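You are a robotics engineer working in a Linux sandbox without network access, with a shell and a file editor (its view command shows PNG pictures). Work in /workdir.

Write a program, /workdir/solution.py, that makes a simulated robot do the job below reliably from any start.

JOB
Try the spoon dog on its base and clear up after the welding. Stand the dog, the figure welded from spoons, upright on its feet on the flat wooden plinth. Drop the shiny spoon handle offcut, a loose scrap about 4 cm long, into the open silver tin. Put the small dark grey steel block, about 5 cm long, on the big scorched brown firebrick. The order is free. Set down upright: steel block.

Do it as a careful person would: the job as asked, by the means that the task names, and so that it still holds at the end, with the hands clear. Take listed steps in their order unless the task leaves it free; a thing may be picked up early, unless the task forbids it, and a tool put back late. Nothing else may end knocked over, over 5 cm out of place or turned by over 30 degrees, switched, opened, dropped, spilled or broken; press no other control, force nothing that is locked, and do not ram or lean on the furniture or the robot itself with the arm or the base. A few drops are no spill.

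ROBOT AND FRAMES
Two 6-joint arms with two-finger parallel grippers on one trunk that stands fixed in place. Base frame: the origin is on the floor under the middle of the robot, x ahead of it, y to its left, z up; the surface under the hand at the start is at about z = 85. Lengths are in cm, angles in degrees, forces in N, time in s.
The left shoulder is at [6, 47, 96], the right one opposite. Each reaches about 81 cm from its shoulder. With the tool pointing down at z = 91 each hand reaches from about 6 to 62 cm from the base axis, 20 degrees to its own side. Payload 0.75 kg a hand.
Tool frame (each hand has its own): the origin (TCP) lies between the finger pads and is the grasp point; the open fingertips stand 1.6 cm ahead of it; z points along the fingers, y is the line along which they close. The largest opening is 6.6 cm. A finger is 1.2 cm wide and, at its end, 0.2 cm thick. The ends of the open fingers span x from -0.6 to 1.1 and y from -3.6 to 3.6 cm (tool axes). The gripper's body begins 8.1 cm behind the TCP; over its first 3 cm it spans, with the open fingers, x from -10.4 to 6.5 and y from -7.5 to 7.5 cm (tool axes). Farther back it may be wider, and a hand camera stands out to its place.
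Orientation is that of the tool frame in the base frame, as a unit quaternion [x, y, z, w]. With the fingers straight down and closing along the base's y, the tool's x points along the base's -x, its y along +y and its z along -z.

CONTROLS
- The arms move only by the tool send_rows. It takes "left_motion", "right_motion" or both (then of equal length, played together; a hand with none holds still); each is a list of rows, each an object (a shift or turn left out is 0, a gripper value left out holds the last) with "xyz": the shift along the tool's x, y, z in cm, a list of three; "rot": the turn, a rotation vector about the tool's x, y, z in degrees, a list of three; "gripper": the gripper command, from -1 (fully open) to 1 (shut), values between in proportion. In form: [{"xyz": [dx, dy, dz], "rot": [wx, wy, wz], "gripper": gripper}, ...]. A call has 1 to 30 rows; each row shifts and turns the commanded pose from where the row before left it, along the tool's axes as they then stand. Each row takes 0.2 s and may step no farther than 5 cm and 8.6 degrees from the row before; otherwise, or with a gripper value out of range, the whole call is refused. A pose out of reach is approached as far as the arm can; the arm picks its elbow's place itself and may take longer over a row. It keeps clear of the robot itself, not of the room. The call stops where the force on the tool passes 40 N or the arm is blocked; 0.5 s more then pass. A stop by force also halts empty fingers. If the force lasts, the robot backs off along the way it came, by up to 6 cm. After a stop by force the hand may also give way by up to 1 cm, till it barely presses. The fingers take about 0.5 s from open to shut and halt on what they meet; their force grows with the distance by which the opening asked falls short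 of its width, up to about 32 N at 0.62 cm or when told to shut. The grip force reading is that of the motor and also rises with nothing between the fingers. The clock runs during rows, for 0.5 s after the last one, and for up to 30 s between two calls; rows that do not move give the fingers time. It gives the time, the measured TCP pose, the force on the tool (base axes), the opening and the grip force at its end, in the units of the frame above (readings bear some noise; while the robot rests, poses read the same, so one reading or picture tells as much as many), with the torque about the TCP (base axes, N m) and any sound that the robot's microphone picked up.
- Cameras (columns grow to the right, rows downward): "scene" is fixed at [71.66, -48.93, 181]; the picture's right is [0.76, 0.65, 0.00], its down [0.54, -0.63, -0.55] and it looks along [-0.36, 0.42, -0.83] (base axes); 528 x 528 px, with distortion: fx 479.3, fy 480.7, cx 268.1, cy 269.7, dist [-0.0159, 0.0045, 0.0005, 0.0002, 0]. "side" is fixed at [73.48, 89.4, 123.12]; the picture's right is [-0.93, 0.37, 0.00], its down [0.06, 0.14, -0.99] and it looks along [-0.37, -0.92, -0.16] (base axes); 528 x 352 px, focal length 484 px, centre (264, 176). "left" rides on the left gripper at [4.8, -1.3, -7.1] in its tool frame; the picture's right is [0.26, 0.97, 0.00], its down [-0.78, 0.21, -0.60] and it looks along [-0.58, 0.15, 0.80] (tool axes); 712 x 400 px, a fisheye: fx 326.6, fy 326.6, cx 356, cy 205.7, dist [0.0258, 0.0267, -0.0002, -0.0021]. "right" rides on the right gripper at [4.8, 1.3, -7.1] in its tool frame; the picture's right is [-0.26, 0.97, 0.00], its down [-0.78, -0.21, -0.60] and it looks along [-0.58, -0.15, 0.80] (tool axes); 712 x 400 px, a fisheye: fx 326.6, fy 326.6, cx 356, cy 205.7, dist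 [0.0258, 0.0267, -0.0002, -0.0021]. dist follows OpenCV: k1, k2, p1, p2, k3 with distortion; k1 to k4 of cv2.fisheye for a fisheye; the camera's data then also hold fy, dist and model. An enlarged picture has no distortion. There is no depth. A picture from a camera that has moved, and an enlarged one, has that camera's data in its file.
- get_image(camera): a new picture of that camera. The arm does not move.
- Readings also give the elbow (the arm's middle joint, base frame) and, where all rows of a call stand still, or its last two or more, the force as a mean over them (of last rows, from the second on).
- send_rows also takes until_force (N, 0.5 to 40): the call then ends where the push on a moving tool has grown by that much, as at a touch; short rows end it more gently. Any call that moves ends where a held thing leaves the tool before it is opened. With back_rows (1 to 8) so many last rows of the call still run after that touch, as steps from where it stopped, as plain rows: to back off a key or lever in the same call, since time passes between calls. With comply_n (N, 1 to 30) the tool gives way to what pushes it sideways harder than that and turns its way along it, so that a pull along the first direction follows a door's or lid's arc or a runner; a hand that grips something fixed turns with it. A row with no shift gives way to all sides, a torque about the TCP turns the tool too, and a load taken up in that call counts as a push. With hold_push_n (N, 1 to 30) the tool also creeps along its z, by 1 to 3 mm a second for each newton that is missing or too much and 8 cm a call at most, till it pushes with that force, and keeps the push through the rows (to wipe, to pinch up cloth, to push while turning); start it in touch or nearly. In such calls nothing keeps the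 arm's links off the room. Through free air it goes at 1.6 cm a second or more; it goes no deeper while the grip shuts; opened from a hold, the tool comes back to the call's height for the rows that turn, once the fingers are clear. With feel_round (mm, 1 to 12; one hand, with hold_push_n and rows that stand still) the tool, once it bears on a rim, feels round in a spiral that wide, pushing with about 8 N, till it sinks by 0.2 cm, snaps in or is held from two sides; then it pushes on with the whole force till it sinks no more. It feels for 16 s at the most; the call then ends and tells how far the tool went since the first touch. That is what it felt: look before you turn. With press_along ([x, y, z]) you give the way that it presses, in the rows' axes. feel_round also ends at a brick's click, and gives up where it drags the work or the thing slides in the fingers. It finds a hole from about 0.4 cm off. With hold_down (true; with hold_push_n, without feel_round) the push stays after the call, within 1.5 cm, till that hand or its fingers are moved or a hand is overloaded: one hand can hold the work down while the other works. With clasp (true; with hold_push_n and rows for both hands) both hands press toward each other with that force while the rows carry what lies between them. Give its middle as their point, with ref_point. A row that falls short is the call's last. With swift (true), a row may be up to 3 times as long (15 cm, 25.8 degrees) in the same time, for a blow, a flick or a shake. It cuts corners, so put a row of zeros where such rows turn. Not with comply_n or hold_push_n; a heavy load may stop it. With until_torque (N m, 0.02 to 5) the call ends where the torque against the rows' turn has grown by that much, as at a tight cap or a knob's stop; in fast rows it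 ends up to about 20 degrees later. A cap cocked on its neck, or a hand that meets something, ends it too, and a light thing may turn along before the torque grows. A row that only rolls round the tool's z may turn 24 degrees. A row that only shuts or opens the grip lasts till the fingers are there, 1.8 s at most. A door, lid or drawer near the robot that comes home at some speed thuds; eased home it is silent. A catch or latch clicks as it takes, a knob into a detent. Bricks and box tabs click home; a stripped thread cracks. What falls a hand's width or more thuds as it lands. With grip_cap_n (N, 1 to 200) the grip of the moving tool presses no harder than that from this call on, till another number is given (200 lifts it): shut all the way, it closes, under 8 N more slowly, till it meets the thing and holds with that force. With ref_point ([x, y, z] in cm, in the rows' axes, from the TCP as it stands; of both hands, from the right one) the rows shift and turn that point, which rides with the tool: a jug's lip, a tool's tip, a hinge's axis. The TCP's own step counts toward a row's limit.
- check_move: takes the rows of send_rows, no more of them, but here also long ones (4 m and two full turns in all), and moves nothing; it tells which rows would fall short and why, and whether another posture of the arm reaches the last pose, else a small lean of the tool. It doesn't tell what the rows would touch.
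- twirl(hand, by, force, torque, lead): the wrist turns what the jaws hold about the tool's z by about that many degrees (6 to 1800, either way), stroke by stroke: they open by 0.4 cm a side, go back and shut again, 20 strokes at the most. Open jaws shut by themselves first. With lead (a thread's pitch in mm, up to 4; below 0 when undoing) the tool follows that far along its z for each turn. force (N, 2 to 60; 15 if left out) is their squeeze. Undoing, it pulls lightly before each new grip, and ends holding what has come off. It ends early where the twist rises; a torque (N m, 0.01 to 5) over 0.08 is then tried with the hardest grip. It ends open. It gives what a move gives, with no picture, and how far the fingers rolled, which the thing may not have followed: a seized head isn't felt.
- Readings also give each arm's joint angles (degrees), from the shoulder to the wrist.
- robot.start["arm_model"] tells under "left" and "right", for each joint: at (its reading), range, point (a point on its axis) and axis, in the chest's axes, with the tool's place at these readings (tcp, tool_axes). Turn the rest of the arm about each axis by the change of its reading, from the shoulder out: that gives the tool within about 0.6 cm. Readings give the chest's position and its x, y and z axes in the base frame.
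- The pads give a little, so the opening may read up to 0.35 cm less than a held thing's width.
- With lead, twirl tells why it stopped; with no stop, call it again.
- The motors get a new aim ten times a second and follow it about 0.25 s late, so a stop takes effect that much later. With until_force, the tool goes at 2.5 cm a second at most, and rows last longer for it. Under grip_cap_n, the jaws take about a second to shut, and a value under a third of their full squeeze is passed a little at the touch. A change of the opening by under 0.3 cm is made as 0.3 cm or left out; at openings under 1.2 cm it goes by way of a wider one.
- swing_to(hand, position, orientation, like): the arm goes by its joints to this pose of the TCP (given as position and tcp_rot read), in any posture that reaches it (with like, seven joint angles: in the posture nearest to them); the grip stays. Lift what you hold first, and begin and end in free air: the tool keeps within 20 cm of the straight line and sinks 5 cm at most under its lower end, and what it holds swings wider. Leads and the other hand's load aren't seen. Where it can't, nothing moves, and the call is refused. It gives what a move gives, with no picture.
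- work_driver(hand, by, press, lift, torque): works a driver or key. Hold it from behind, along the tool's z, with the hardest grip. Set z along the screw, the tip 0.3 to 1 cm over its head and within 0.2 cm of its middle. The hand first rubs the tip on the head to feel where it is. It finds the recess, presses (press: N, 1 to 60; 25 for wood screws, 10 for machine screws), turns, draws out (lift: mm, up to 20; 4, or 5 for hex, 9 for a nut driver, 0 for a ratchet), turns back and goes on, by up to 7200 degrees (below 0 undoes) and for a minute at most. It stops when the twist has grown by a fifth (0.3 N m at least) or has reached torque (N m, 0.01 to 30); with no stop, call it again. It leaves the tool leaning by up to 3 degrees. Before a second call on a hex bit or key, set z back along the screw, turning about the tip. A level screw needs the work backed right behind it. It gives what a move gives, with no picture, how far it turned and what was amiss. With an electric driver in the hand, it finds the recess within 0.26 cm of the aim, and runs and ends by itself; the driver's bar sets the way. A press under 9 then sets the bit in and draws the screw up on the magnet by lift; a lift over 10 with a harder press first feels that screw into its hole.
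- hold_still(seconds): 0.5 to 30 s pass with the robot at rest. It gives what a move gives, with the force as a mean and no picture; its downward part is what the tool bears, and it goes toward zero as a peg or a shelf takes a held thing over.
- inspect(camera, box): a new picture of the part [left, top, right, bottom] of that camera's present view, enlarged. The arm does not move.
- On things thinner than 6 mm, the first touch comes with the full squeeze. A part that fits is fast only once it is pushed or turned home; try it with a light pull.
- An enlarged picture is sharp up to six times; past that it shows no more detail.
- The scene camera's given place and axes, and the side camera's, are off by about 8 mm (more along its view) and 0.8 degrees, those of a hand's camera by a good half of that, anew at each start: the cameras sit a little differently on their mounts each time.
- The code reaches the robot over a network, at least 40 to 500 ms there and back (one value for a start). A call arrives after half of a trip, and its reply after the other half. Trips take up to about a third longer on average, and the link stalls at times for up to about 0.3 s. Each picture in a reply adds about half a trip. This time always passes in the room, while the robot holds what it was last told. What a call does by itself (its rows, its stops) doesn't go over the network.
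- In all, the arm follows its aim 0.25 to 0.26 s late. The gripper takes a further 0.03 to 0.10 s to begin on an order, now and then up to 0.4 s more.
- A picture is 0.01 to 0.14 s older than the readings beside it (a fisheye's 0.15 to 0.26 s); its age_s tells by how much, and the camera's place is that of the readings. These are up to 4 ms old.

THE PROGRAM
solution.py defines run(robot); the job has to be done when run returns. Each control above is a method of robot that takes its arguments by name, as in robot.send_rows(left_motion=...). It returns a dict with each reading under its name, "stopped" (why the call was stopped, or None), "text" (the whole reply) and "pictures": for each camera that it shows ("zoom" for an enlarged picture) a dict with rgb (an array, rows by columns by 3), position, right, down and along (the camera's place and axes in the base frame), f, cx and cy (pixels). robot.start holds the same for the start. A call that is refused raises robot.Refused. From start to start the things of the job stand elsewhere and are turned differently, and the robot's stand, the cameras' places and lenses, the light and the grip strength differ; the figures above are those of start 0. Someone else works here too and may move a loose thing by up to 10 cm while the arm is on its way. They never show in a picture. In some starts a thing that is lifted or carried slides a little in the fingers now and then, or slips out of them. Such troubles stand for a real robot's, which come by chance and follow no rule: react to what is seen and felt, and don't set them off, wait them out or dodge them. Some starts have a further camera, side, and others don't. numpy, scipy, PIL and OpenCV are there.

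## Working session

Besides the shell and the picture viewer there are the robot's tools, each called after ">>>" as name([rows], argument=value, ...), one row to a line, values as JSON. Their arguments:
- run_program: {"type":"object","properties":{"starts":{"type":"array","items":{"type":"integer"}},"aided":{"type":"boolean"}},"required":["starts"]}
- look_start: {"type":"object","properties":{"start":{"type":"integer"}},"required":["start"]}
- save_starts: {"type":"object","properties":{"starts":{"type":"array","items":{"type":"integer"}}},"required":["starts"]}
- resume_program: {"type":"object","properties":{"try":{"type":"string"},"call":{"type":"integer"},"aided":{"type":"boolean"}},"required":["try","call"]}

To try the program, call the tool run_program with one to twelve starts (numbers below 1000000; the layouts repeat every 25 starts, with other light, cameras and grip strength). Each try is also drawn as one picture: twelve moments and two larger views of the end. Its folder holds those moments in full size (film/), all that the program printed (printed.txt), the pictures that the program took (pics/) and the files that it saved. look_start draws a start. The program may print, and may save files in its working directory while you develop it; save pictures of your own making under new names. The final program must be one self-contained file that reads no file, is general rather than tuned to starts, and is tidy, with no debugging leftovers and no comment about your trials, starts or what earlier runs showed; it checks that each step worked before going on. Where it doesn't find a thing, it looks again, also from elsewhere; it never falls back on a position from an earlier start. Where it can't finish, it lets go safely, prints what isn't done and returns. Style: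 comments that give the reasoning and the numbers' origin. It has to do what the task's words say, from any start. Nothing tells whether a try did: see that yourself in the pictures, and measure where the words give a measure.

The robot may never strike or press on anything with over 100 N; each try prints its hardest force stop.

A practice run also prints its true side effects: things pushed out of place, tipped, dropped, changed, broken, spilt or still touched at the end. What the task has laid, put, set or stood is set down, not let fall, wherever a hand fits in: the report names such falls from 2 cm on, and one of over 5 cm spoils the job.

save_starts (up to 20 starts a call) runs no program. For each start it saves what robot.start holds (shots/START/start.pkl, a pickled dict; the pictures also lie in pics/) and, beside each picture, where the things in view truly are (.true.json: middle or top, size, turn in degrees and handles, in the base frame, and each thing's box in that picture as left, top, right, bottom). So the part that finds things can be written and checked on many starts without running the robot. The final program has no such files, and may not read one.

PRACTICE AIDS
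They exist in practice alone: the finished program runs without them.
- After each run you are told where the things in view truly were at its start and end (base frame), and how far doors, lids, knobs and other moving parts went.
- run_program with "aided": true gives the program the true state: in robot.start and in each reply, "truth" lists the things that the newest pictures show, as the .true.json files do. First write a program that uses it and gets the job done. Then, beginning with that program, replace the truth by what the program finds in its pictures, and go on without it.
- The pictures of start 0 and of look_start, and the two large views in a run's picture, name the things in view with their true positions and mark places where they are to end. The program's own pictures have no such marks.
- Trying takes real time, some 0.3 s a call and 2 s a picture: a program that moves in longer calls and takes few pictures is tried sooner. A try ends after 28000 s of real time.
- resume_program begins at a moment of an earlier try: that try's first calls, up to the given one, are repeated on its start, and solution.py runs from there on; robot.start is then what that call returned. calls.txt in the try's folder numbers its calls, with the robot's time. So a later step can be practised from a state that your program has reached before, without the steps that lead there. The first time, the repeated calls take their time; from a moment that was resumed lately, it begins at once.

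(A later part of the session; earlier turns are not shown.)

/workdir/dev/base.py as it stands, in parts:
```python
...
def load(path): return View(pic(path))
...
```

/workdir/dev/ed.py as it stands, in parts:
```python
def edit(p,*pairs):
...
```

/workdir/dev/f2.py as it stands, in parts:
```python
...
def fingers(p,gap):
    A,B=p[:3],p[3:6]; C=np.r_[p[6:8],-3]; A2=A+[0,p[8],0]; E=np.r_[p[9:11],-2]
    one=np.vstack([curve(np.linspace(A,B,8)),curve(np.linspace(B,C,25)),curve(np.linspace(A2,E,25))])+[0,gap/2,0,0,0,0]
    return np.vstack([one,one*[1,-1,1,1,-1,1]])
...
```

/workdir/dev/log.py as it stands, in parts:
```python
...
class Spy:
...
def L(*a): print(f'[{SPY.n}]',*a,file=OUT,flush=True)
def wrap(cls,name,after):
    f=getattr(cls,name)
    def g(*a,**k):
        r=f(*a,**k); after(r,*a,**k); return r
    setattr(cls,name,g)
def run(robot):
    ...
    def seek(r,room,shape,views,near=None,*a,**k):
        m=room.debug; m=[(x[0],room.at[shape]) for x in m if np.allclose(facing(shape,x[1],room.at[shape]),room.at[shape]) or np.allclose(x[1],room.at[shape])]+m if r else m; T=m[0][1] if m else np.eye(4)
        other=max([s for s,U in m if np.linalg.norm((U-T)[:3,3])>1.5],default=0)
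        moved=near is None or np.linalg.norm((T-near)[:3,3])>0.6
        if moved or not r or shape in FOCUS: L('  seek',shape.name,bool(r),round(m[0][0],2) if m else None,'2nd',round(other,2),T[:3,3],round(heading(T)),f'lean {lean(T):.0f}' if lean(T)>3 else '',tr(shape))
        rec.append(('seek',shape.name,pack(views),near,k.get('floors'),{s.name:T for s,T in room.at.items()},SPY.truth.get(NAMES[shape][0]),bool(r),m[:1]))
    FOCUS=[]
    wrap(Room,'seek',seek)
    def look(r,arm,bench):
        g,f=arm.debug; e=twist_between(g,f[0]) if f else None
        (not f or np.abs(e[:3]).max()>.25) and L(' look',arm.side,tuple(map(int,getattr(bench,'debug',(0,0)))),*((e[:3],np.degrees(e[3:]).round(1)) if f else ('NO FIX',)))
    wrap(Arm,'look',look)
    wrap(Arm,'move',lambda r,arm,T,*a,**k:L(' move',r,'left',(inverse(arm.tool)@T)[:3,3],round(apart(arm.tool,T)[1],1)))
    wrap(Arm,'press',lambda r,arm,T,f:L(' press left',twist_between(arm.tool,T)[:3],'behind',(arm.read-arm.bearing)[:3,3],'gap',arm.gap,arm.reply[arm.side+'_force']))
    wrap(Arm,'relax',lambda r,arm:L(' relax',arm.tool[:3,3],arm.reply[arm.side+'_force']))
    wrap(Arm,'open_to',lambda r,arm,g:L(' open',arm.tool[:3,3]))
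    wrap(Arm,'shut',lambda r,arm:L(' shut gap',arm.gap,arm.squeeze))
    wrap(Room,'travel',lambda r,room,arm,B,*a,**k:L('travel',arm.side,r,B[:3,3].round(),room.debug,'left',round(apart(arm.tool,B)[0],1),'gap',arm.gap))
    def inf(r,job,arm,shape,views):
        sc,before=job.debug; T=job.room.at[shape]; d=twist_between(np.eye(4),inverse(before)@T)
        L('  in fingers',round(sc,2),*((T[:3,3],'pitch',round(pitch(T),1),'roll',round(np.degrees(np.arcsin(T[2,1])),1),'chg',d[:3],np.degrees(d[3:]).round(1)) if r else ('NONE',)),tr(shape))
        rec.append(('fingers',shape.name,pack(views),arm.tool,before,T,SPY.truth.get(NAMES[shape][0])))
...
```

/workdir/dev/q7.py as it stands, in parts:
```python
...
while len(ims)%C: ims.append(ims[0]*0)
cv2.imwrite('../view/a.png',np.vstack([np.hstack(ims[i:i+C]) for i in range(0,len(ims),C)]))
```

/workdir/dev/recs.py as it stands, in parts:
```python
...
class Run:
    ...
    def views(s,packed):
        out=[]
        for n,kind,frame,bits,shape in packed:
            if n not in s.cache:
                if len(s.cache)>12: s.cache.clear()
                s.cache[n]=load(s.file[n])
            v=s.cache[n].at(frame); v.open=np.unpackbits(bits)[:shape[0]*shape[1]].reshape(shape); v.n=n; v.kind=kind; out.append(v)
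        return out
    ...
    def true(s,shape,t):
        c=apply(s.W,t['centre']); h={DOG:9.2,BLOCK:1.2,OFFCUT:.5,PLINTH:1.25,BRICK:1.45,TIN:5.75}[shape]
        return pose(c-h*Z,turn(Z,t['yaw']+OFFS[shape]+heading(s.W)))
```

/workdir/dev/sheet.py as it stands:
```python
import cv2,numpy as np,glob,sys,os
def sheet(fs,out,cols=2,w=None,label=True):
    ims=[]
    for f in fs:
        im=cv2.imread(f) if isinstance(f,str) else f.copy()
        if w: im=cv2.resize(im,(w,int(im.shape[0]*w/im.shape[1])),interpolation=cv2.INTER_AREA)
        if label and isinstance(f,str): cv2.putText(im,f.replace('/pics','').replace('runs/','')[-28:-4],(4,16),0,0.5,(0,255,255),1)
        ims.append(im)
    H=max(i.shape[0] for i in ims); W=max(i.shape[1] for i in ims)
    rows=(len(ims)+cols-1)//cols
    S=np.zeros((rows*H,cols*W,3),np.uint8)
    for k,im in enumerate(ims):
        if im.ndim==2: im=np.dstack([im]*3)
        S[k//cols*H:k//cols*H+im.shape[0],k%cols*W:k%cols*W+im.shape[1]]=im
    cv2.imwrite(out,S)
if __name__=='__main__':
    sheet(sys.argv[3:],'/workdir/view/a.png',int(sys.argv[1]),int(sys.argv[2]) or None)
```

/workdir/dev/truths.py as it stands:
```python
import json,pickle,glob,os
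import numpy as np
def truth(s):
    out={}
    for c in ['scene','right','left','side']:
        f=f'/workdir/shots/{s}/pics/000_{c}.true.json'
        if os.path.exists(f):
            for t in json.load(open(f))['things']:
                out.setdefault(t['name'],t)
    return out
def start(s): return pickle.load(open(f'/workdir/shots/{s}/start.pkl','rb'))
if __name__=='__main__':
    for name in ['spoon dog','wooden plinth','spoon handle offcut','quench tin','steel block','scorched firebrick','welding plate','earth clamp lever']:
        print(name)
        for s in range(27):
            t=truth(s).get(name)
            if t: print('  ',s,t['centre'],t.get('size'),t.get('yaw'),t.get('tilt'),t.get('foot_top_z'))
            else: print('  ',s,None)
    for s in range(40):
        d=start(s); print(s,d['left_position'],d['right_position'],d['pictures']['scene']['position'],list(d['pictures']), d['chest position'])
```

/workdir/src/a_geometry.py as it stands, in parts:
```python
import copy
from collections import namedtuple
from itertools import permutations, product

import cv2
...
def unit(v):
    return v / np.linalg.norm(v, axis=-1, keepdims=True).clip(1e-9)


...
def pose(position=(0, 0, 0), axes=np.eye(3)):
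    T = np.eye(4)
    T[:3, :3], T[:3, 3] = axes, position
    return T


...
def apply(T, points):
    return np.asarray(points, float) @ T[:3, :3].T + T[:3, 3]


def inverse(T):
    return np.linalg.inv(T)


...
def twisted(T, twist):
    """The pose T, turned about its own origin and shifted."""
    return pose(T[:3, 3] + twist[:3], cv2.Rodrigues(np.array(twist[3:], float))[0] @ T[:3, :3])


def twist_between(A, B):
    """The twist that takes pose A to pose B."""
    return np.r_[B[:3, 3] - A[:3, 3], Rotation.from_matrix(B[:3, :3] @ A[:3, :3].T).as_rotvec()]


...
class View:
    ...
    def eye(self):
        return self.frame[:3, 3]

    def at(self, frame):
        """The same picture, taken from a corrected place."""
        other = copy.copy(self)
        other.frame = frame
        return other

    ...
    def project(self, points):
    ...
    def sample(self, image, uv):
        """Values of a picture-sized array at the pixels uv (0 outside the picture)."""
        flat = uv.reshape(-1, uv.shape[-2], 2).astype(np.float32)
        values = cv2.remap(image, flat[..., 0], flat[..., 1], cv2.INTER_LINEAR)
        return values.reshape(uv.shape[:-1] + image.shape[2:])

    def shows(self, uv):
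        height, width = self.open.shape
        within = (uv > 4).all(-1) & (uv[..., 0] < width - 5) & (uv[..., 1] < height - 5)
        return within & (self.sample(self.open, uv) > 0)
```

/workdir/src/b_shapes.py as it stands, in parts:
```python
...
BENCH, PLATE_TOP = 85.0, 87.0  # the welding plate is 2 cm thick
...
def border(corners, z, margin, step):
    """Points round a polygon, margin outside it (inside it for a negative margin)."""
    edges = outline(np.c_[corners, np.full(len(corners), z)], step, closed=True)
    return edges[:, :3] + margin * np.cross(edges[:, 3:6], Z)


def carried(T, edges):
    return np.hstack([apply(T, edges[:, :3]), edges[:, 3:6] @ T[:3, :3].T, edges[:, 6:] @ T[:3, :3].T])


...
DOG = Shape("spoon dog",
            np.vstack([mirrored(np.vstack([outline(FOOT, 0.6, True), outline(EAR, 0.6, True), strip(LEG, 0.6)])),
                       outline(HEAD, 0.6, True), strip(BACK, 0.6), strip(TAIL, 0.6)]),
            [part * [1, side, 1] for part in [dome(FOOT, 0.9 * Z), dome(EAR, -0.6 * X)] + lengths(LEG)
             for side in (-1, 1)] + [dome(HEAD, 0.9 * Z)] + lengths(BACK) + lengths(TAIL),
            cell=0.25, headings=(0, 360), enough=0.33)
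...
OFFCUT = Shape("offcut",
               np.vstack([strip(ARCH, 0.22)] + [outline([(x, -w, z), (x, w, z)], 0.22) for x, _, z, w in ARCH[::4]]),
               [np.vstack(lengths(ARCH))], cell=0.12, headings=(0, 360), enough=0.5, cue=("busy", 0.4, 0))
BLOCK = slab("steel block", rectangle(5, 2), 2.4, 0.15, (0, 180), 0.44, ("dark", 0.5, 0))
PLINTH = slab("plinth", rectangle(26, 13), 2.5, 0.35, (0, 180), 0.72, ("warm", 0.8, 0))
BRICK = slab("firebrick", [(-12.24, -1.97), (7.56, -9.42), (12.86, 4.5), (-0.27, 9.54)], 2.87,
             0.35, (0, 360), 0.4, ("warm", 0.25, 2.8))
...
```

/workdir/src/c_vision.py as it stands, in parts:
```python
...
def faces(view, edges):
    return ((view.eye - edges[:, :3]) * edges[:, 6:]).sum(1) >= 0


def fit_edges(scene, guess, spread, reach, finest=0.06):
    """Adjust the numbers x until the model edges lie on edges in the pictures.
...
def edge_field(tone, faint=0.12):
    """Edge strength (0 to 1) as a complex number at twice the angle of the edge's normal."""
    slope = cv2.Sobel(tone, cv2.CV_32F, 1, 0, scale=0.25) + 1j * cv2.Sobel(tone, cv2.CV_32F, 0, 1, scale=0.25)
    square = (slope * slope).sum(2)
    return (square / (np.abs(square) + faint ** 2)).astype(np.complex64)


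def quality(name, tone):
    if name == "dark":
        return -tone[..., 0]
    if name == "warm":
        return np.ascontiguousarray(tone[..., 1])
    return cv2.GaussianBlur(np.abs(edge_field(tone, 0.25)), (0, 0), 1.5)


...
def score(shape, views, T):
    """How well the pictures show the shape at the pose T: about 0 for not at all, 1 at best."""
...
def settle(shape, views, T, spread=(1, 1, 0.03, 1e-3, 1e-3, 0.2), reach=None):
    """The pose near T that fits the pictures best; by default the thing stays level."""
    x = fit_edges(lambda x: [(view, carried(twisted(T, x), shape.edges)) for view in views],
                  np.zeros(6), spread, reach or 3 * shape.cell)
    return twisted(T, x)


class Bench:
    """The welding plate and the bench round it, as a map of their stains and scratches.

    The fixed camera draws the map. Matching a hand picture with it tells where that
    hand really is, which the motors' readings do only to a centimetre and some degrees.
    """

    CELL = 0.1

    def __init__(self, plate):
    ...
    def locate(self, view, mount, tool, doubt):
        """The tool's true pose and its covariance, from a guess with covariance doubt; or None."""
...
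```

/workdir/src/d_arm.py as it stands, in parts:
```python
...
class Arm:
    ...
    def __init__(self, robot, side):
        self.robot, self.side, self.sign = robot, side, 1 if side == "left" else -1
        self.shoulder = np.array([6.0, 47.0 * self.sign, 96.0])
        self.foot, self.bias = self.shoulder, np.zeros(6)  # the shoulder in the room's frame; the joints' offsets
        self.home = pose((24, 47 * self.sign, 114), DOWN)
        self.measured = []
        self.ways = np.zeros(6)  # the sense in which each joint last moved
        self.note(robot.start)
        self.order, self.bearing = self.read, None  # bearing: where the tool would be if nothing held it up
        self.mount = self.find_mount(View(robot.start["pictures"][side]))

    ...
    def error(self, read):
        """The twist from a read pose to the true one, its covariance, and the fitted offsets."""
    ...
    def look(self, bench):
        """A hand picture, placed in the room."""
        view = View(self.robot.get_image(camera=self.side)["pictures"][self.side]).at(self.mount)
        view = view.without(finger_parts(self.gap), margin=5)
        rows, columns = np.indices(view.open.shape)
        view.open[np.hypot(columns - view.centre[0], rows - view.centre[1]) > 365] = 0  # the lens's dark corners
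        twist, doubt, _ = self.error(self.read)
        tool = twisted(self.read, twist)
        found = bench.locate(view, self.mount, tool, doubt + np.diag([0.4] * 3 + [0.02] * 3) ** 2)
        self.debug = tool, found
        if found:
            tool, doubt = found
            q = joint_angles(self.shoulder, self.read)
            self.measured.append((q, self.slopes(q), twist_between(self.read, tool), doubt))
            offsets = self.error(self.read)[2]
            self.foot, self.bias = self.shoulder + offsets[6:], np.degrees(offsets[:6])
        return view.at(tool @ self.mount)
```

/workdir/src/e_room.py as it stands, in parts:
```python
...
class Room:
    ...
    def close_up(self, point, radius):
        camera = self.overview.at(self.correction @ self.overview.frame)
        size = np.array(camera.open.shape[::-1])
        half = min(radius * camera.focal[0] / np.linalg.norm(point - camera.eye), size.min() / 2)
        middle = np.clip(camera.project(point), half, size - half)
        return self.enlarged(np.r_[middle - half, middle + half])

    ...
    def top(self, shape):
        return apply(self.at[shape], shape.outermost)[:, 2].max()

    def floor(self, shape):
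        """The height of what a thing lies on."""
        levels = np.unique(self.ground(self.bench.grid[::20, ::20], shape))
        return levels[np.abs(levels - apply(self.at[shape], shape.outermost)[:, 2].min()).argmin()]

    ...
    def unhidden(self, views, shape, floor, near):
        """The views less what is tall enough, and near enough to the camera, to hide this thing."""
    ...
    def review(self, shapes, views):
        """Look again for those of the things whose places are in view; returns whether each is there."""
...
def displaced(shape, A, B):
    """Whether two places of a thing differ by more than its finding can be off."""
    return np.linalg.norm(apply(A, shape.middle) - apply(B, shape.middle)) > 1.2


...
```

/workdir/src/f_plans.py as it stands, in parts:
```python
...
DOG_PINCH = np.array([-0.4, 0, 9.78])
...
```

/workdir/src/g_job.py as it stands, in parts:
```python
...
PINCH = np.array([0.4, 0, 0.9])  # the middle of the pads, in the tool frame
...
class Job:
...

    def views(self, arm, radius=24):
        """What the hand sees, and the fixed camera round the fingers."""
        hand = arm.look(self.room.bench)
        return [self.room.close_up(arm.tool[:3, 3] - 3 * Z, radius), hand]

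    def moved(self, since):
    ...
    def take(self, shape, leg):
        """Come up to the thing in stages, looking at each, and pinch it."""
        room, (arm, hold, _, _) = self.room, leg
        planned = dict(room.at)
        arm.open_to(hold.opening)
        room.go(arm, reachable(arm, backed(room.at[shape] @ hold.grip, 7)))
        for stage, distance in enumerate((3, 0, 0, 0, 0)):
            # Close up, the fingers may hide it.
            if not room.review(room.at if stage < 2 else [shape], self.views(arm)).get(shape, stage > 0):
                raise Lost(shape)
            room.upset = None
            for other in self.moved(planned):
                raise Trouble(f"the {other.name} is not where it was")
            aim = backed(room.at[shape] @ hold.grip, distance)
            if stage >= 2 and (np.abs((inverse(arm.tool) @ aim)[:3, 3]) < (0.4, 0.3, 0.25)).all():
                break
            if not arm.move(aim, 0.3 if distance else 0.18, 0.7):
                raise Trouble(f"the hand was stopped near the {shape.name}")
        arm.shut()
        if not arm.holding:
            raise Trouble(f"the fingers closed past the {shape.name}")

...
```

View /workdir/view/a.png

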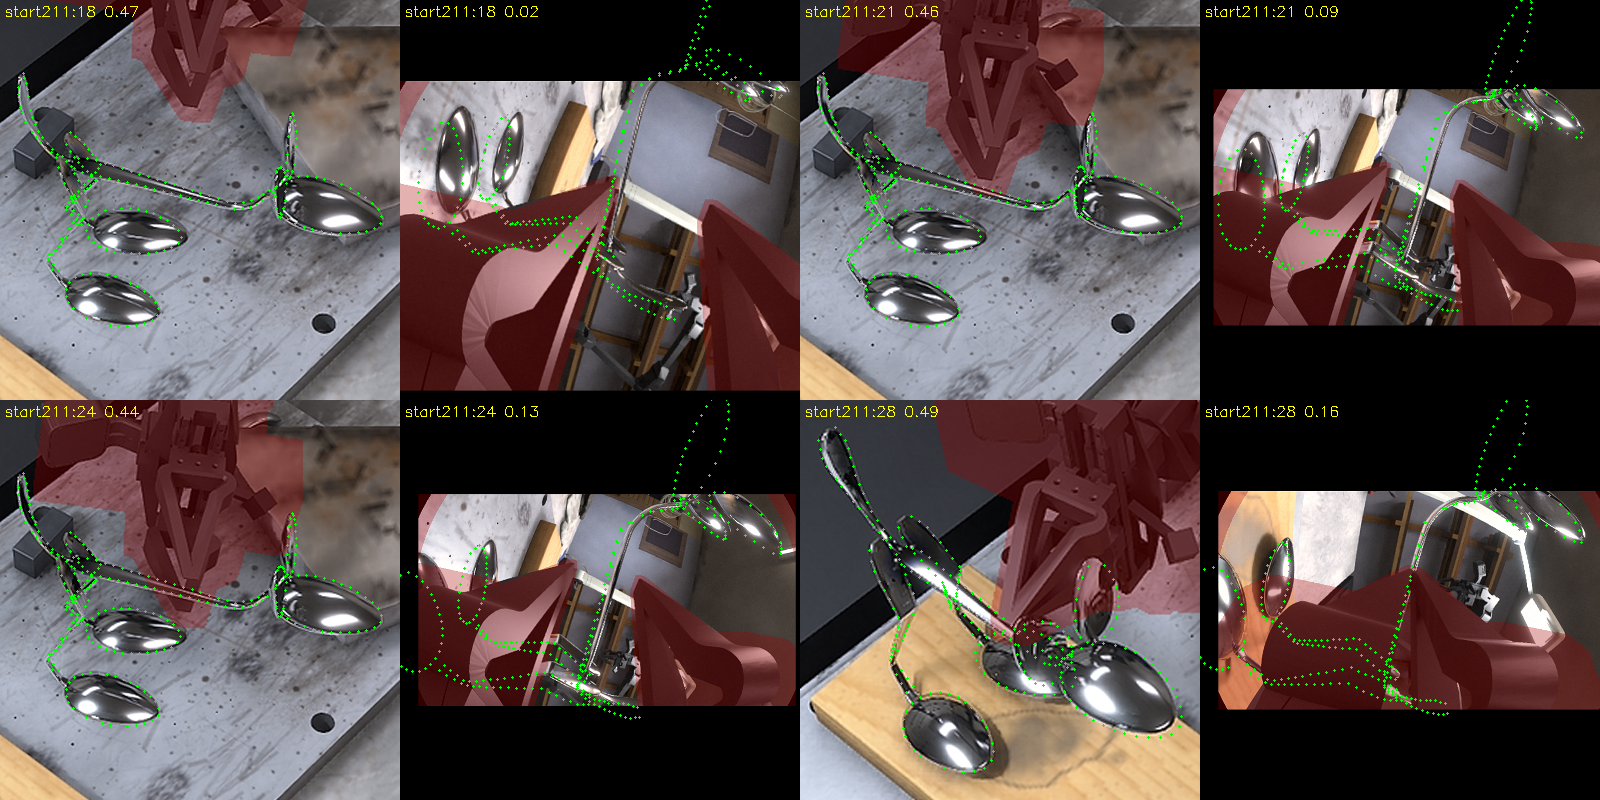

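```bash
cd /workdir/dev && cat base.py | head -40; cat > q8.py <<'EOF'
# locate the hand by the dog: offline test on recorded takes
from recs import *
import re
def nominal(side):
    s=1 if side=='left' else -1
    A=np.column_stack([[0.26*s,0.97,0],[-0.78,0.21*s,-0.6],[-0.58,0.15*s,0.8]]); u,_,vt=np.linalg.svd(A)
    return pose((4.8,-1.3*s,-7.1),u@vt)
def sighted(shape,T,view,mount,tool,doubt,N=400,K=8):
    edges,root=carried(T,shape.edges),np.linalg.cholesky(doubt)
    def camera(x): return view.at(twisted(tool,root@x)@mount)
    def merit(x): return score(shape,[camera(x)],T)-0.003*x@x
    guesses=sorted(np.random.default_rng(0).normal(size=(N,6)),key=merit)[-K:]+[np.zeros(6)]
    fits=[fit_edges(lambda x:[(camera(x),edges)],g,np.ones(6),1.0) for g in guesses]
    x=max(fits,key=merit)
    x=fit_edges(lambda x:[(camera(x),edges)],x,np.ones(6),0.5)
    return twisted(tool,root@x),score(shape,[camera(x)],T)
if __name__=='__main__':
  rng=np.random.default_rng(1); doubt=np.diag([.6]*3+[.035]*3)**2
  for d in sys.argv[1:]:
    run=Run(d); txt=open(run.d+'/out.txt').read().split('\n')
    k=[i for i,l in enumerate(txt) if 'PLAN spoon dog' in l][0]; side=txt[k].split()[4]
    e=[i for i,l in enumerate(txt) if i>k and 'shut gap' in l][0]
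    a,b=int(txt[k].split(']')[0][1:]),int(txt[e].split(']')[0][1:])
    nofix=[int(l.split(']')[0][1:]) for l in txt[k:e] if 'NO FIX' in l]
    for r in run.rec:
        if r[0]=='seek' and r[1]=='spoon dog' and a<max(p[0] for p in r[2])<b:
            close,hand=run.views(r[2]); mount=nominal(side); tool=hand.frame@inverse(mount)
            room=run.room(r[5]); joint=room.at[DOG]; room.at[DOG]=r[3]
            ok=room.review([DOG],[close]).get(DOG); T=room.at[DOG]
            hand=room.unhidden([hand],DOG,room.floor(DOG),T)[0]
            fix=hand.n not in nofix; out=[]
            for trial in range(2):
                start=twisted(tool,rng.multivariate_normal(np.zeros(6),doubt)) if fix or trial else tool
                t0=time.time(); U,s=sighted(DOG,T,hand,mount,start,doubt)
                tw=twist_between(np.eye(4),inverse(inverse(joint)@tool)@inverse(T)@U)
                out.append(f'{s:.2f} {tw[:3].round(2)} {np.degrees(np.linalg.norm(tw[3:])):.1f}')
            print(d[4:],hand.n,'fix' if fix else 'NO ',ok,f'was {score(DOG,[hand],joint):.2f} |',' | '.join(out),f'{time.time()-t0:.1f}s',flush=True)
EOF
python3 q8.py 030_start211 030_start202 030_start204 030_start203 030_start206 026_start104 026_start120 027_start112 027_start124 029_start15 | sed 's/  */ /g'
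```

```text
import sys,json,pickle,glob,time,os
sys.path.insert(0,'/workdir/dev')
for f in sorted(glob.glob('/workdir/src/*.py')): exec(compile(open(f).read(),f,'exec'))
from sheet import sheet
from truths import truth,start
np.set_printoptions(precision=2,suppress=True,linewidth=170)
def pic(path):
    d=json.load(open(path+'.json')); d['rgb']=cv2.imread(path+'.png')[...,::-1].copy(); return d
def load(path): return View(pic(path))
def draw(v,E,col=(0,255,0),im=None,k=1):
    if im is None: im=cv2.resize(v.rgb[...,::-1],None,fx=k,fy=k,interpolation=cv2.INTER_CUBIC)
    for u,w in (v.project(E[:,:3])+0.5)*k-0.5:
        if abs(u)<5000 and abs(w)<5000: cv2.circle(im,(int(round(u*8)),int(round(w*8))),6,col,-1,cv2.LINE_AA,3)
    return im
def rd(r,h): return pose(r[h+'_position'],Rotation.from_quat(r[h+'_tcp_rot']).as_matrix())
start211 17 NO True was 0.02 | 0.48 [-0.61 -0.73 -0.84] 1.0 | 0.48 [-0.6 -0.72 -0.84] 0.9 0.2s
start211 20 NO True was 0.09 | 0.52 [-0.46 -0.62 -0.93] 1.1 | 0.52 [-0.47 -0.62 -0.93] 1.1 0.2s
start211 23 NO True was 0.13 | 0.47 [-0.34 -0.51 -0.77] 0.5 | 0.47 [-0.33 -0.51 -0.76] 0.6 0.2s
start202 38 NO True was 0.31 | 0.35 [-0.23 -0.18 0.09] 1.7 | 0.35 [-0.23 -0.17 0.09] 1.6 0.2s
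start202 41 NO True was 0.42 | 0.44 [0.08 0.12 0.03] 1.1 | 0.44 [-0.12 0.08 -0.01] 1.0 0.2s
start202 44 NO True was 0.33 | 0.34 [0.01 0.03 0.1 ] 0.8 | 0.34 [0.01 0.03 0.1 ] 0.5 0.2s
start204 38 NO True was 0.29 | 0.33 [-0.34 -0.31 0.05] 1.7 | 0.33 [-0.34 -0.31 0.05] 1.7 0.2s
start204 41 NO True was 0.42 | 0.46 [-0.1 0.06 -0.13] 0.5 | 0.46 [-0.1 0.07 -0.14] 0.5 0.2s
start204 44 NO True was 0.32 | 0.32 [ 0.04 0.05 -0.02] 1.6 | 0.32 [ 0.09 0.09 -0.01] 2.0 0.2s
start203 17 fix True was 0.43 | 0.45 [ 0.03 -0.34 0. ] 1.4 | 0.44 [ 0.07 -0.3 -0.01] 1.3 0.2s
start203 20 fix True was 0.35 | 0.37 [-0.05 0. -0.23] 2.5 | 0.37 [ 0.01 0.02 -0.22] 2.0 0.3s
start203 24 fix True was 0.24 | 0.25 [ 0.09 -0.17 -0.09] 1.7 | 0.25 [ 0.07 -0.17 -0.12] 1.7 0.3s
start206 17 fix True was 0.46 | 0.47 [-0.04 -0.13 0.12] 0.4 | 0.48 [-0.17 -0.12 0.12] 0.9 0.2s
start206 20 fix True was 0.42 | 0.44 [ 0.04 -0.03 0.06] 0.9 | 0.44 [ 0.05 -0.03 0.06] 0.9 0.2s
start206 23 fix True was 0.29 | 0.30 [-0.07 -0.07 -0.04] 1.7 | 0.30 [ 0.1 -0.07 0.03] 1.2 0.2s
start104 39 NO True was 0.37 | 0.45 [-0.19 -0.31 0.05] 1.3 | 0.46 [-0.13 -0.3 0.05] 1.2 0.2s
start104 43 NO True was 0.40 | 0.43 [-0.09 -0.02 -0.08] 0.7 | 0.43 [-0.08 -0.03 -0.07] 0.7 0.2s
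start104 48 NO True was 0.33 | 0.34 [ 0.12 -0.01 -0.03] 1.9 | 0.34 [ 0.18 -0. -0.02] 2.2 0.2s
start120 49 NO True was 0.27 | 0.39 [-0.12 -0.48 0.07] 1.3 | 0.38 [-0.06 -0.47 0.08] 1.3 0.2s
start120 52 NO True was 0.41 | 0.47 [-0.13 -0.15 -0.11] 0.6 | 0.47 [-0.16 -0.16 -0.11] 0.6 0.3s
start120 55 NO True was 0.34 | 0.37 [ 0.01 -0.11 0. ] 1.2 | 0.37 [ 0.03 -0.12 0.01] 1.4 0.2s
start112 16 NO True was 0.33 | 0.35 [ 0.22 0.2 -0. ] 1.0 | 0.36 [ 0.51 -0.01 0.07] 2.3 0.2s
start112 19 NO True was 0.23 | 0.30 [ 0.21 0.2 -0.15] 1.6 | 0.30 [ 0.2 0.2 -0.16] 1.6 0.2s
start112 25 NO True was 0.25 | 0.27 [ 0.11 0.11 -0.12] 2.1 | 0.28 [ 0.24 0.17 -0.37] 1.7 0.2s
start124 40 NO True was 0.28 | 0.35 [-0.26 -0.16 -0.02] 2.0 | 0.32 [ 0.03 -0.3 0.16] 2.2 0.2s
start124 44 NO True was 0.38 | 0.44 [-0.2 0.07 -0.09] 1.3 | 0.44 [-0.22 0.08 -0.09] 1.3 0.2s
start124 47 NO True was 0.33 | 0.34 [ 0.08 0.07 -0.02] 1.0 | 0.33 [-0.13 0.01 -0.08] 1.2 0.2s
start15 17 NO True was 0.17 | 0.52 [ 0.29 -0.61 -0.17] 2.6 | 0.52 [ 0.26 -0.58 -0.17] 2.6 0.2s
start15 20 NO True was 0.15 | 0.46 [ 0.46 -0.44 -0.29] 2.1 | 0.46 [ 0.46 -0.44 -0.28] 2.0 0.2s
start15 23 NO True was 0.15 | 0.36 [ 0.56 -0.34 -0.33] 2.6 | 0.36 [ 0.49 -0.38 -0.16] 4.0 0.2s
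```

```bash
cd /workdir/dev && cat > q9.py <<'EOF'
# error of the held dog's pose over the plinth
from recs import *
for d in sorted(glob.glob('../runs/02[5679]_start*')+glob.glob('../runs/03[0-9]_start*')):
    if len(sys.argv)>1 and not any(a in d for a in sys.argv[1:]): continue
    try: run=Run(os.path.basename(d))
    except Exception as e: continue
    txt=open(run.d+'/out.txt').read().split('\n')
    nofix=[int(l.split(']')[0][1:]) for l in txt if 'NO FIX' in l]
    out=[]
    for r in run.rec:
        if r[0]=='fingers' and r[1]=='spoon dog' and r[6] and r[6]['tilt']>7:
            T=r[5]; c=apply(T,(0,0,9.2)); e=c-apply(run.W,r[6]['centre']); n=[p[0] for p in r[2] if p[1]=='hand'][0]
            pin=apply(inverse(T)@r[3],PINCH)-DOG_PINCH
            out.append(f"{'NO ' if n in nofix else 'fix'} e{e.round(1)} p{pin.round(1)}")
    print(os.path.basename(d)[9:],' | '.join(out[:1]))
EOF
python3 q9.py | sed 's/  */ /g; s/\[ /[/g' | paste - - | cut -c1-200
```

```text
11 fix e[0.5 -0.1 0.6] p[-0.8 0.2 -0.1]	14 fix e[0.1 -0.1 0.1] p[-0.1 0.2 -0. ]
17 fix e[-0.1 -0. 0. ] p[0.1 -0. 0. ]	2 fix e[0.1 -0.2 0.1] p[-0.1 -0.3 -0. ]
21 fix e[0.1 -0. 0.1] p[-0.2 -0.1 -0. ]	3 fix e[0.1 -0. 0. ] p[-0.1 0.1 0. ]
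6 NO e[-0.1 -0. 0. ] p[-0. 0. -0.1]	9 NO e[0. 0. -0.] p[-0. 0.1 0.1]
104 	105 fix e[0.1 -0.1 0.1] p[-0. -0.1 -0. ]
110 fix e[0.2 -0. 0.1] p[-0. -0.1 -0. ]	112 fix e[0.1 0. 0.1] p[-0.1 -0. 0.1]
113 fix e[0.1 0.1 0.1] p[-0.1 0. 0. ]	115 fix e[0.1 -0. 0.1] p[-0.2 0.1 -0.1]
116 fix e[-0.1 -0.6 -0.2] p[0.2 0.4 0.2]	118 fix e[0.1 0. 0.1] p[0.1 -0. -0. ]
119 fix e[-0.1 -0.1 -0. ] p[0. 0.1 0. ]	120 NO e[0.3 0.2 0.2] p[0.1 -0.1 -0. ]
122 fix e[0.1 -0.1 0.1] p[0. -0.1 0. ]	123 fix e[0.3 -0.1 0.1] p[-0.2 0.1 -0.1]
101 fix e[0.1 0. 0.1] p[-0.1 -0.1 -0.1]	103 fix e[1.7 1.7 0.1] p[-0.1 -0. -0.1]
108 fix e[0.2 0.1 0.2] p[-0.1 -0. -0. ]	112 fix e[0.1 0.3 0.2] p[0.2 0.3 -0. ]
119 fix e[-0.1 -0.1 -0. ] p[0.1 0.1 0. ]	124 NO e[0.2 -0.1 -0.2] p[0.1 -0.1 -0. ]
0 fix e[-0. -0.1 0.1] p[0.1 0.1 -0.1]	1 fix e[-0.1 0. -0.1] p[0.1 0.1 0.1]
13 fix e[0.1 0. 0. ] p[-0.1 -0.2 -0. ]	15 
8 fix e[0. -0. 0.1] p[-0.1 0.1 -0.1]	202 NO e[0.1 -0.1 0.1] p[0.1 -0.4 -0. ]
203 fix e[0.3 0. 0.1] p[-0.1 -0.2 -0. ]	204 NO e[0.3 0.2 0.2] p[0. -0.2 -0.2]
206 NO e[0. -0. -0.] p[-0.1 0. -0. ]	209 fix e[0.1 -0.2 0.1] p[-0. 0.1 -0.1]
210 NO e[-0. -0. 0.] p[-0.2 0. 0. ]	211 NO e[0.6 -0.4 0.7] p[-0.2 0.8 0. ]
214 NO e[0.2 0.1 0.2] p[0.1 0.1 -0.1]	
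```

```bash
cd /workdir && python3 - <<'EOF'
import sys; sys.path.insert(0,'dev')
from ed import edit
edit('src/a_geometry.py',("from collections import namedtuple\n","from collections import namedtuple\nfrom functools import partial\n"))
edit('src/c_vision.py',('''class Bench:
''','''def locate_by(shape, T, view, mount, tool, doubt):
    """The tool's true pose and its covariance, from a shape that stands at T; or None."""
    edges, root = carried(T, shape.edges), np.linalg.cholesky(doubt)

    def camera(x):
        return view.at(twisted(tool, root @ x) @ mount)

    def merit(x):
        return score(shape, [camera(x)], T) - 0.003 * x @ x

    def fitted(x, reach):
        return fit_edges(lambda x: [(camera(x), edges)], x, np.ones(6), reach)

    guesses = sorted(np.random.default_rng(0).normal(size=(400, 6)), key=merit)[-8:] + [np.zeros(6)]
    x = fitted(max((fitted(guess, 1.0) for guess in guesses), key=merit), 0.5)
    if score(shape, [camera(x)], T) < 0.7 * shape.enough:
        return None
    return twisted(tool, root @ x), np.diag([0.15] * 3 + [0.02] * 3) ** 2  # as well as T itself is known


class Bench:
'''))
edit('src/d_arm.py',('''        view.open[np.hypot(columns - view.centre[0], rows - view.centre[1]) > 365] = 0  # the lens's dark corners
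        twist, doubt, _ = self.error(self.read)
        tool = twisted(self.read, twist)
        found = bench.locate(view, self.mount, tool, doubt + np.diag([0.4] * 3 + [0.02] * 3) ** 2)
        self.debug = tool, found
''','''        view.open[np.hypot(columns - view.centre[0], rows - view.centre[1]) > 365] = 0  # the lens's dark corners
        return self.place(view, bench.locate)

    def place(self, view, locate):
        """Put a hand picture where locate finds that it was taken, and learn the arm's error from that."""
        twist, doubt, _ = self.error(self.read)
        tool = twisted(self.read, twist)
        found = locate(view, self.mount, tool, doubt + np.diag([0.4] * 3 + [0.02] * 3) ** 2)
        self.located = found is not None
        self.debug = tool, found
'''),("        self.measured = []\n","        self.measured, self.located = [], False\n"))
edit('src/g_job.py',('''    def views(self, arm, radius=24):
        """What the hand sees, and the fixed camera round the fingers."""
        hand = arm.look(self.room.bench)
        return [self.room.close_up(arm.tool[:3, 3] - 3 * Z, radius), hand]
''','''    def views(self, arm, dog_rests=False):
        """What the fixed camera sees round the fingers, and what the hand sees.

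        A level hand may see too little of the bench to tell where it is; then the dog tells.
        """
        room = self.room
        hand = arm.look(room.bench)
        close = room.close_up(arm.tool[:3, 3] - 3 * Z, 24)
        if dog_rests and not arm.located and room.review([DOG], [close]).get(DOG, True):
            hand = arm.place(hand, partial(locate_by, DOG, room.at[DOG]))
        return [close, hand]
'''),('''            if not room.review(room.at if stage < 2 else [shape], self.views(arm)).get(shape, stage > 0):
''','''            if not room.review(room.at if stage < 2 else [shape], self.views(arm, shape is DOG)).get(shape, stage > 0):
'''))
edit('dev/log.py',("    wrap(Arm,'look',look)\n","""    wrap(Arm,'look',look)
    wrap(Arm,'place',lambda r,arm,v,loc:isinstance(loc,partial) and L(' by dog',twist_between(arm.debug[0],arm.debug[1][0])[:3] if arm.debug[1] else 'NO DOG FIX'))
"""))
EOF
cd dev && cat > q10.py <<'EOF'
# survey margins of the small things over recorded runs
from recs import *
def distinct(shape,ms):
    out=[]
    for s,T in ms:
        if not any(displaced(shape,T,U)==False for _,U in out): out.append((s,T))
    return out
if __name__=='__main__':
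  for d in sorted(glob.glob('../runs/02[5679]_start*')+glob.glob('../runs/03[0-9]_start*')):
    if len(sys.argv)>2 and not any(a in d for a in sys.argv[2:]): continue
    try: run=Run(os.path.basename(d))
    except Exception as e: continue
    shape=eval(sys.argv[1])
    r=[r for r in run.rec if r[0]=='seek' and r[1]==shape.name][0]
    if not r[6]: print(d,'no truth'); continue
    views=run.views(r[2]); room=run.room(r[5]); room.at.pop(shape,None)
    if shape is BLOCK: room.at.pop(OFFCUT,None)
    room.seek(shape,views,floors=[PLATE_TOP]); true=run.true(shape,r[6]); ms=distinct(shape,room.debug)
    good=max([s for s,T in ms if not displaced(shape,T,true)],default=0); bad=[(s,T) for s,T in ms if displaced(shape,T,true)][0]
    print(f"{os.path.basename(d)[9:]} {good:.2f}/{bad[0]:.2f} ({apply(inverse(run.plate),true[:3,3])[0]:.0f})",end=' | ',flush=True)
EOF
time python3 q10.py BLOCK; echo; python3 q10.py OFFCUT
```

```text
11 0.58/0.35 (-11) | 14 0.60/0.18 (-12) | 17 0.53/0.36 (-14) | 2 0.48/0.36 (-13) | 21 0.62/0.22 (-11) | 3 0.58/0.35 (-12) | 6 0.53/0.44 (-13) | 9 0.56/0.33 (-13) | 104 0.59/0.35 (-11) | 105 0.52/0.35 (-12) | 110 0.44/0.37 (-14) | 112 0.67/0.49 (-12) | 113 0.59/0.44 (-12) | 115 0.47/0.38 (-13) | 116 0.50/0.40 (-13) | 118 0.53/0.36 (-13) | 119 0.64/0.25 (-12) | 120 0.67/0.54 (-11) | 122 0.59/0.26 (-14) | 123 0.50/0.35 (-13) | 101 0.58/0.44 (-12) | 103 0.00/0.65 (-14) | 108 0.59/0.36 (-13) | 112 0.67/0.44 (-12) | 119 0.64/0.18 (-12) | 124 0.59/0.49 (-13) | 0 0.63/0.32 (-13) | 1 0.58/0.36 (-12) | 13 0.55/0.38 (-12) | 15 0.59/0.31 (-13) | 8 0.49/0.34 (-13) | 202 0.55/0.49 (-13) | 203 0.66/0.43 (-12) | 204 0.68/0.39 (-11) | 206 0.55/0.41 (-13) | 209 0.39/0.28 (-13) | 210 0.39/0.34 (-14) | 211 0.73/0.20 (-11) | 214 0.63/0.30 (-12) | 
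11 0.63/0.32 (-8) | 14 0.59/0.39 (-8) | 17 0.64/0.33 (-8) | 2 0.58/0.36 (-8) | 21 0.62/0.36 (-8) | 3 0.62/0.41 (-8) | 6 0.60/0.27 (-8) | 9 0.61/0.39 (-8) | 104 0.64/0.49 (-8) | 105 0.63/0.39 (-8) | 110 0.68/0.41 (-8) | 112 0.68/0.39 (-8) | 113 0.61/0.32 (-8) | 115 0.62/0.34 (-8) | 116 0.64/0.35 (-8) | 118 0.59/0.35 (-8) | 119 0.62/0.29 (-8) | 120 0.59/0.45 (-8) | 122 0.59/0.39 (-8) | 123 0.60/0.42 (-8) | 101 0.64/0.33 (-8) | 103 0.33/0.57 (-10) | 108 0.53/0.31 (-8) | 112 0.67/0.38 (-8) | 119 0.61/0.31 (-8) | 124 0.66/0.34 (-8) | 0 0.62/0.35 (-8) | 1 0.58/0.34 (-8) | 13 0.59/0.37 (-8) | 15 0.59/0.36 (-8) | 8 0.58/0.39 (-8) | 202 0.64/0.35 (-8) | 203 0.60/0.34 (-8) | 204 0.62/0.35 (-8) | 206 0.60/0.26 (-8) | 209 0.62/0.32 (-8) | 210 0.64/0.37 (-8) | 211 0.61/0.28 (-8) | 214 0.55/0.28 (-8) | 
real	1m5.350s
user	1m5.988s
sys	0m1.202s
```

```bash
cd /workdir/dev && cat > q11.py <<'EOF'
# crops of the block in the survey views
from recs import *
ims=[]; S=200
for d in sys.argv[1:]:
    run=Run(d); r=[r for r in run.rec if r[0]=='seek' and r[1]==BLOCK.name][0]
    views=run.views(r[2]); T=run.true(BLOCK,r[6]); views=[v for v in views if v.shows(v.project(apply(T,BLOCK.body))).mean()>.2]
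    T=settle(BLOCK,views,T); row=[]
    views=[v for v in views if v.kind=='zoom'][:1]+[v for v in views if v.kind=='hand']
    for v in views:
        im=v.rgb[...,::-1].copy(); uv=v.project(apply(T,BLOCK.body)); c=uv.mean(0); rad=np.ptp(uv,axis=0).max()*1.2; k=S/(2*rad)
        M=np.array([[k,0,S/2-k*c[0]],[0,k,S/2-k*c[1]]]); im=cv2.warpAffine(im,M,(S,S),flags=cv2.INTER_CUBIC)
        cv2.putText(im,f'{d[9:]} {v.kind} {score(BLOCK,[v],T):.2f}',(4,16),0,.5,(0,255,255),1); row.append(im)
    while len(row)<2: row.append(row[0]*0)
    ims.append(np.hstack(row[:2]))
C=4
while len(ims)%C: ims.append(ims[0]*0)
cv2.imwrite('../view/a.png',np.vstack([np.hstack(ims[i:i+C]) for i in range(0,len(ims),C)]))
EOF
python3 q11.py 030_start210 030_start209 030_start202 026_start115 026_start110 025_start2 029_start8 026_start116 026_start123 025_start17 030_start211 030_start204
```

```text
(no output)
```

View /workdir/view/a.png

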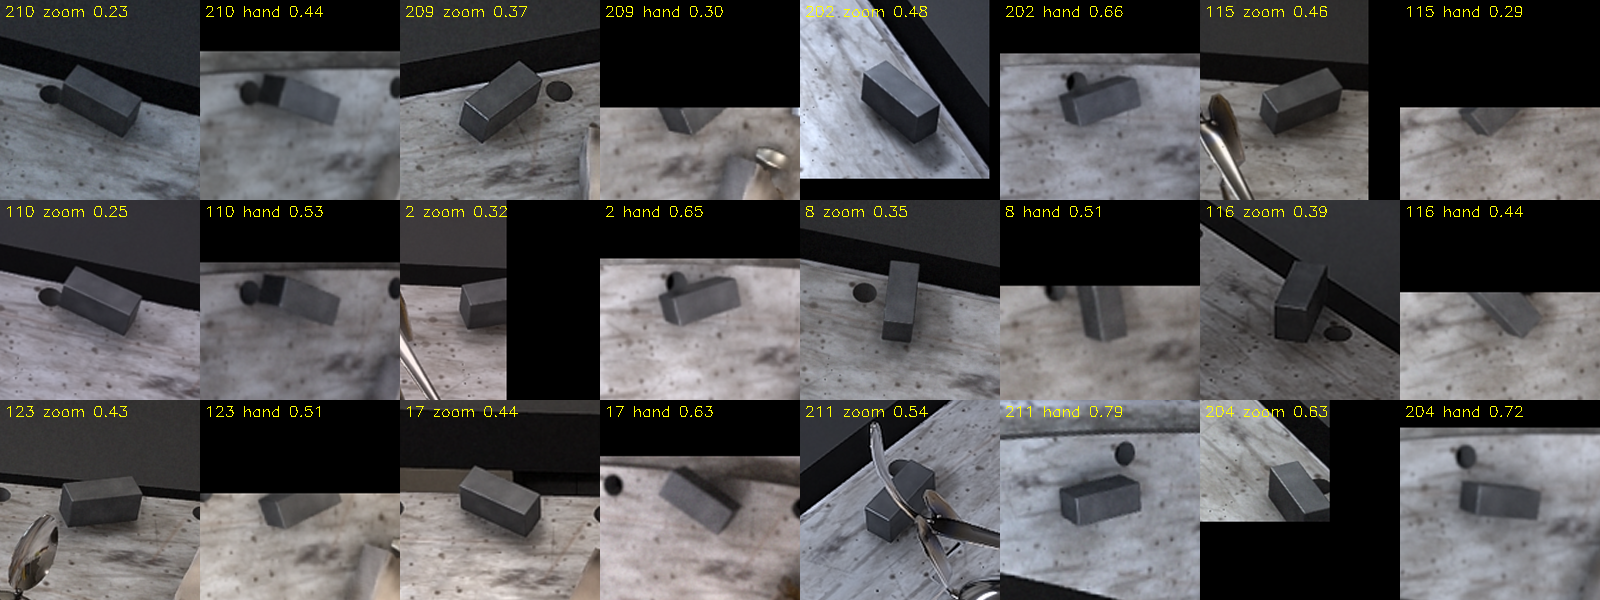

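```bash
cd /workdir/dev && cat > q12.py <<'EOF'
# cache true and false candidates of the block with their score parts
from q10 import *
def parts(shape,view,T,rear):
    edges=carried(T,shape.edges); uv=view.project(edges[:,:3]); shown=view.shows(uv)&faces(view,edges)
    if shown.sum()<5: return None
    per_cell = shape.cell * view.focal[0] / np.linalg.norm(T[:3, 3] - view.eye)
    shrink = 2 ** min(0, np.round(3 * np.log2(1.5 / per_cell)) / 3)
    tone = cv2.resize(view.tone, None, fx=shrink, fy=shrink, interpolation=cv2.INTER_AREA)
    out={'share':shown.sum()/faces(view,edges).sum(),'kind':view.kind}
    for faint in (0.12,0.07):
        field=edge_field(tone,faint)[...,None].view(np.float32)
        def agreement(E):
            at = view.project(E[..., :3])
            along = unit(view.project(E[..., :3] + 0.01 * E[..., 3:6]) - at) @ [1, 1j]
            return -(view.sample(field, (at + 0.5) * shrink - 0.5) @ [1, 1j] * along.conj() ** 2).real
        out['edge',faint]=agreement(edges)[shown]
        runs = np.array([carried(T, run) for run in shape.beyond])
        out['ends',faint]=(agreement(runs) * view.shows(view.project(runs[..., :3]))).mean(1).reshape(2, -1).max(1)
    hull = cv2.convexHull(view.project(apply(T, shape.parts[0])).astype(np.float32))[:, 0]
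    rims = [border(hull, 0, k * per_cell, 2 * per_cell)[:, :2] for k in (-2, 5)]
    rims = [rim[view.shows(rim)] for rim in rims]
    if all(len(r) for r in rims): out['on'],out['off']=(view.sample(quality('dark', tone), (rim + 0.5) * shrink - 0.5) for rim in rims)
    return out
data=[]
for d in sorted(glob.glob('../runs/02[5679]_start*')+glob.glob('../runs/03[0-9]_start*')):
    if '103' in d: continue
    run=Run(os.path.basename(d)); shape=BLOCK
    r=[r for r in run.rec if r[0]=='seek' and r[1]==shape.name][0]
    views=run.views(r[2]); room=run.room(r[5]); room.at.pop(shape,None); room.at.pop(OFFCUT,None)
    true=run.true(shape,r[6]); c=[]
    for floor in (PLATE_TOP,BENCH,room.top(BRICK),room.top(PLINTH)):
        room.seek(shape,views,floors=[floor]); room.at.pop(shape,None); clear=room.unhidden(views,shape,floor,None)
        for s,T in distinct(shape,room.debug)[:6]:
            c.append((s,not displaced(shape,T,true),floor==PLATE_TOP,[p for p in (parts(shape,v,T,0) for v in clear) if p]))
    data.append((os.path.basename(d)[9:],c))
pickle.dump(data,open('q12.pkl','wb'))
EOF
time python3 q12.py; cat > q13.py <<'EOF'
import pickle,numpy as np
data=pickle.load(open('q12.pkl','rb'))
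def sc(ps,faint=0.12,keep=1.0,w=0.7,pen=0.5,contrast=0.5,flat=0):
    tot=seen=0
    for p in ps:
        v=p['edge',faint].mean()
        if 'on' in p:
            off=np.sort(p['off'])[:max(1,int(keep*len(p['off'])))]
            v=(v+w*np.tanh(2*(p['on'][:,None]-off)/contrast).mean())/(1+w)
        v-=pen*(p['ends',faint]-0.3).clip(0).mean()
        tot+=v*p['share']; seen+=p['share']
    return tot/max(seen,0.7)
def ev(**k):
    g=[];b=[];b2=[]
    for name,c in data:
        g.append(max([sc(p,**k) for s,t,pl,p in c if t],default=0)); b.append(max(sc(p,**k) for s,t,pl,p in c if not t and pl)); b2.append(max(sc(p,**k) for s,t,pl,p in c if not t))
    g,b,b2=map(np.array,(g,b,b2))
    print(k,'true lo',np.sort(g)[:4].round(2),'med',np.median(g).round(2),'false hi',np.sort(b)[-4:].round(2),'med',np.median(b).round(2),'margin',np.sort(g-b)[:4].round(2),np.median(g-b).round(2),'any floor',np.sort(g-b2)[:3].round(2))
if __name__=='__main__':
  for k in [{},dict(keep=.67),dict(keep=.5),dict(w=.4),dict(w=.4,keep=.67),dict(faint=.07),dict(faint=.07,keep=.67),dict(faint=.07,keep=.67,w=.4),dict(pen=0),dict(pen=1),dict(keep=.67,w=.25),dict(w=0),dict(w=0,faint=.07)]: ev(**k)
EOF
python3 q13.py
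```

```text
{} true lo [0.39 0.39 0.44 0.47] med 0.58 false hi [0.49 0.49 0.49 0.54] med 0.36 margin [0.05 0.05 0.07 0.09] 0.18 any floor [0.05 0.05 0.07]
{'keep': 0.67} true lo [0.53 0.55 0.57 0.57] med 0.69 false hi [0.55 0.57 0.61 0.64] med 0.45 margin [0.02 0.11 0.11 0.12] 0.21 any floor [0.02 0.1  0.11]
{'keep': 0.5} true lo [0.59 0.61 0.62 0.63] med 0.72 false hi [0.56 0.57 0.61 0.64] med 0.45 margin [0.04 0.13 0.16 0.16] 0.23 any floor [0.04 0.1  0.13]
{'w': 0.4} true lo [0.42 0.44 0.46 0.49] med 0.59 false hi [0.43 0.44 0.48 0.5 ] med 0.32 margin [0.07 0.14 0.14 0.14] 0.24 any floor [0.07 0.1  0.14]
{'w': 0.4, 'keep': 0.67} true lo [0.52 0.54 0.55 0.56] med 0.67 false hi [0.49 0.51 0.54 0.58] med 0.37 margin [0.05 0.15 0.15 0.15] 0.25 any floor [0.05 0.12 0.14]
{'faint': 0.07} true lo [0.42 0.44 0.47 0.5 ] med 0.63 false hi [0.52 0.54 0.55 0.56] med 0.37 margin [0.04 0.06 0.09 0.1 ] 0.21 any floor [0.04 0.06 0.09]
{'faint': 0.07, 'keep': 0.67} true lo [0.58 0.58 0.6  0.62] med 0.72 false hi [0.58 0.61 0.62 0.69] med 0.45 margin [0.01 0.13 0.14 0.15] 0.23 any floor [0.01 0.1  0.13]
{'faint': 0.07, 'keep': 0.67, 'w': 0.4} true lo [0.58 0.59 0.59 0.61] med 0.71 false hi [0.54 0.57 0.57 0.65] med 0.39 margin [0.03 0.17 0.17 0.19] 0.27 any floor [0.03 0.12 0.16]
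{'pen': 0} true lo [0.43 0.47 0.49 0.52] med 0.59 false hi [0.51 0.52 0.53 0.58] med 0.41 margin [0.03 0.05 0.05 0.06] 0.16 any floor [0.03 0.05 0.05]
{'pen': 1} true lo [0.3  0.35 0.35 0.42] med 0.57 false hi [0.46 0.47 0.49 0.5 ] med 0.32 margin [-0.04 -0.02  0.01  0.07] 0.22 any floor [-0.04 -0.02  0.01]
{'keep': 0.67, 'w': 0.25} true lo [0.5  0.52 0.54 0.55] med 0.65 false hi [0.46 0.47 0.5  0.55] med 0.33 margin [0.07 0.16 0.17 0.19] 0.28 any floor [0.07 0.12 0.13]
{'w': 0} true lo [0.47 0.48 0.51 0.52] med 0.6 false hi [0.37 0.37 0.4  0.46] med 0.25 margin [0.12 0.2  0.21 0.23] 0.32 any floor [0.11 0.12 0.14]
{'w': 0, 'faint': 0.07} true lo [0.57 0.58 0.58 0.59] med 0.69 false hi [0.45 0.46 0.47 0.56] med 0.3 margin [0.09 0.22 0.24 0.26] 0.38 any floor [0.09 0.14 0.16]
real	3m45.330s
user	3m47.279s
sys	0m2.674s
```

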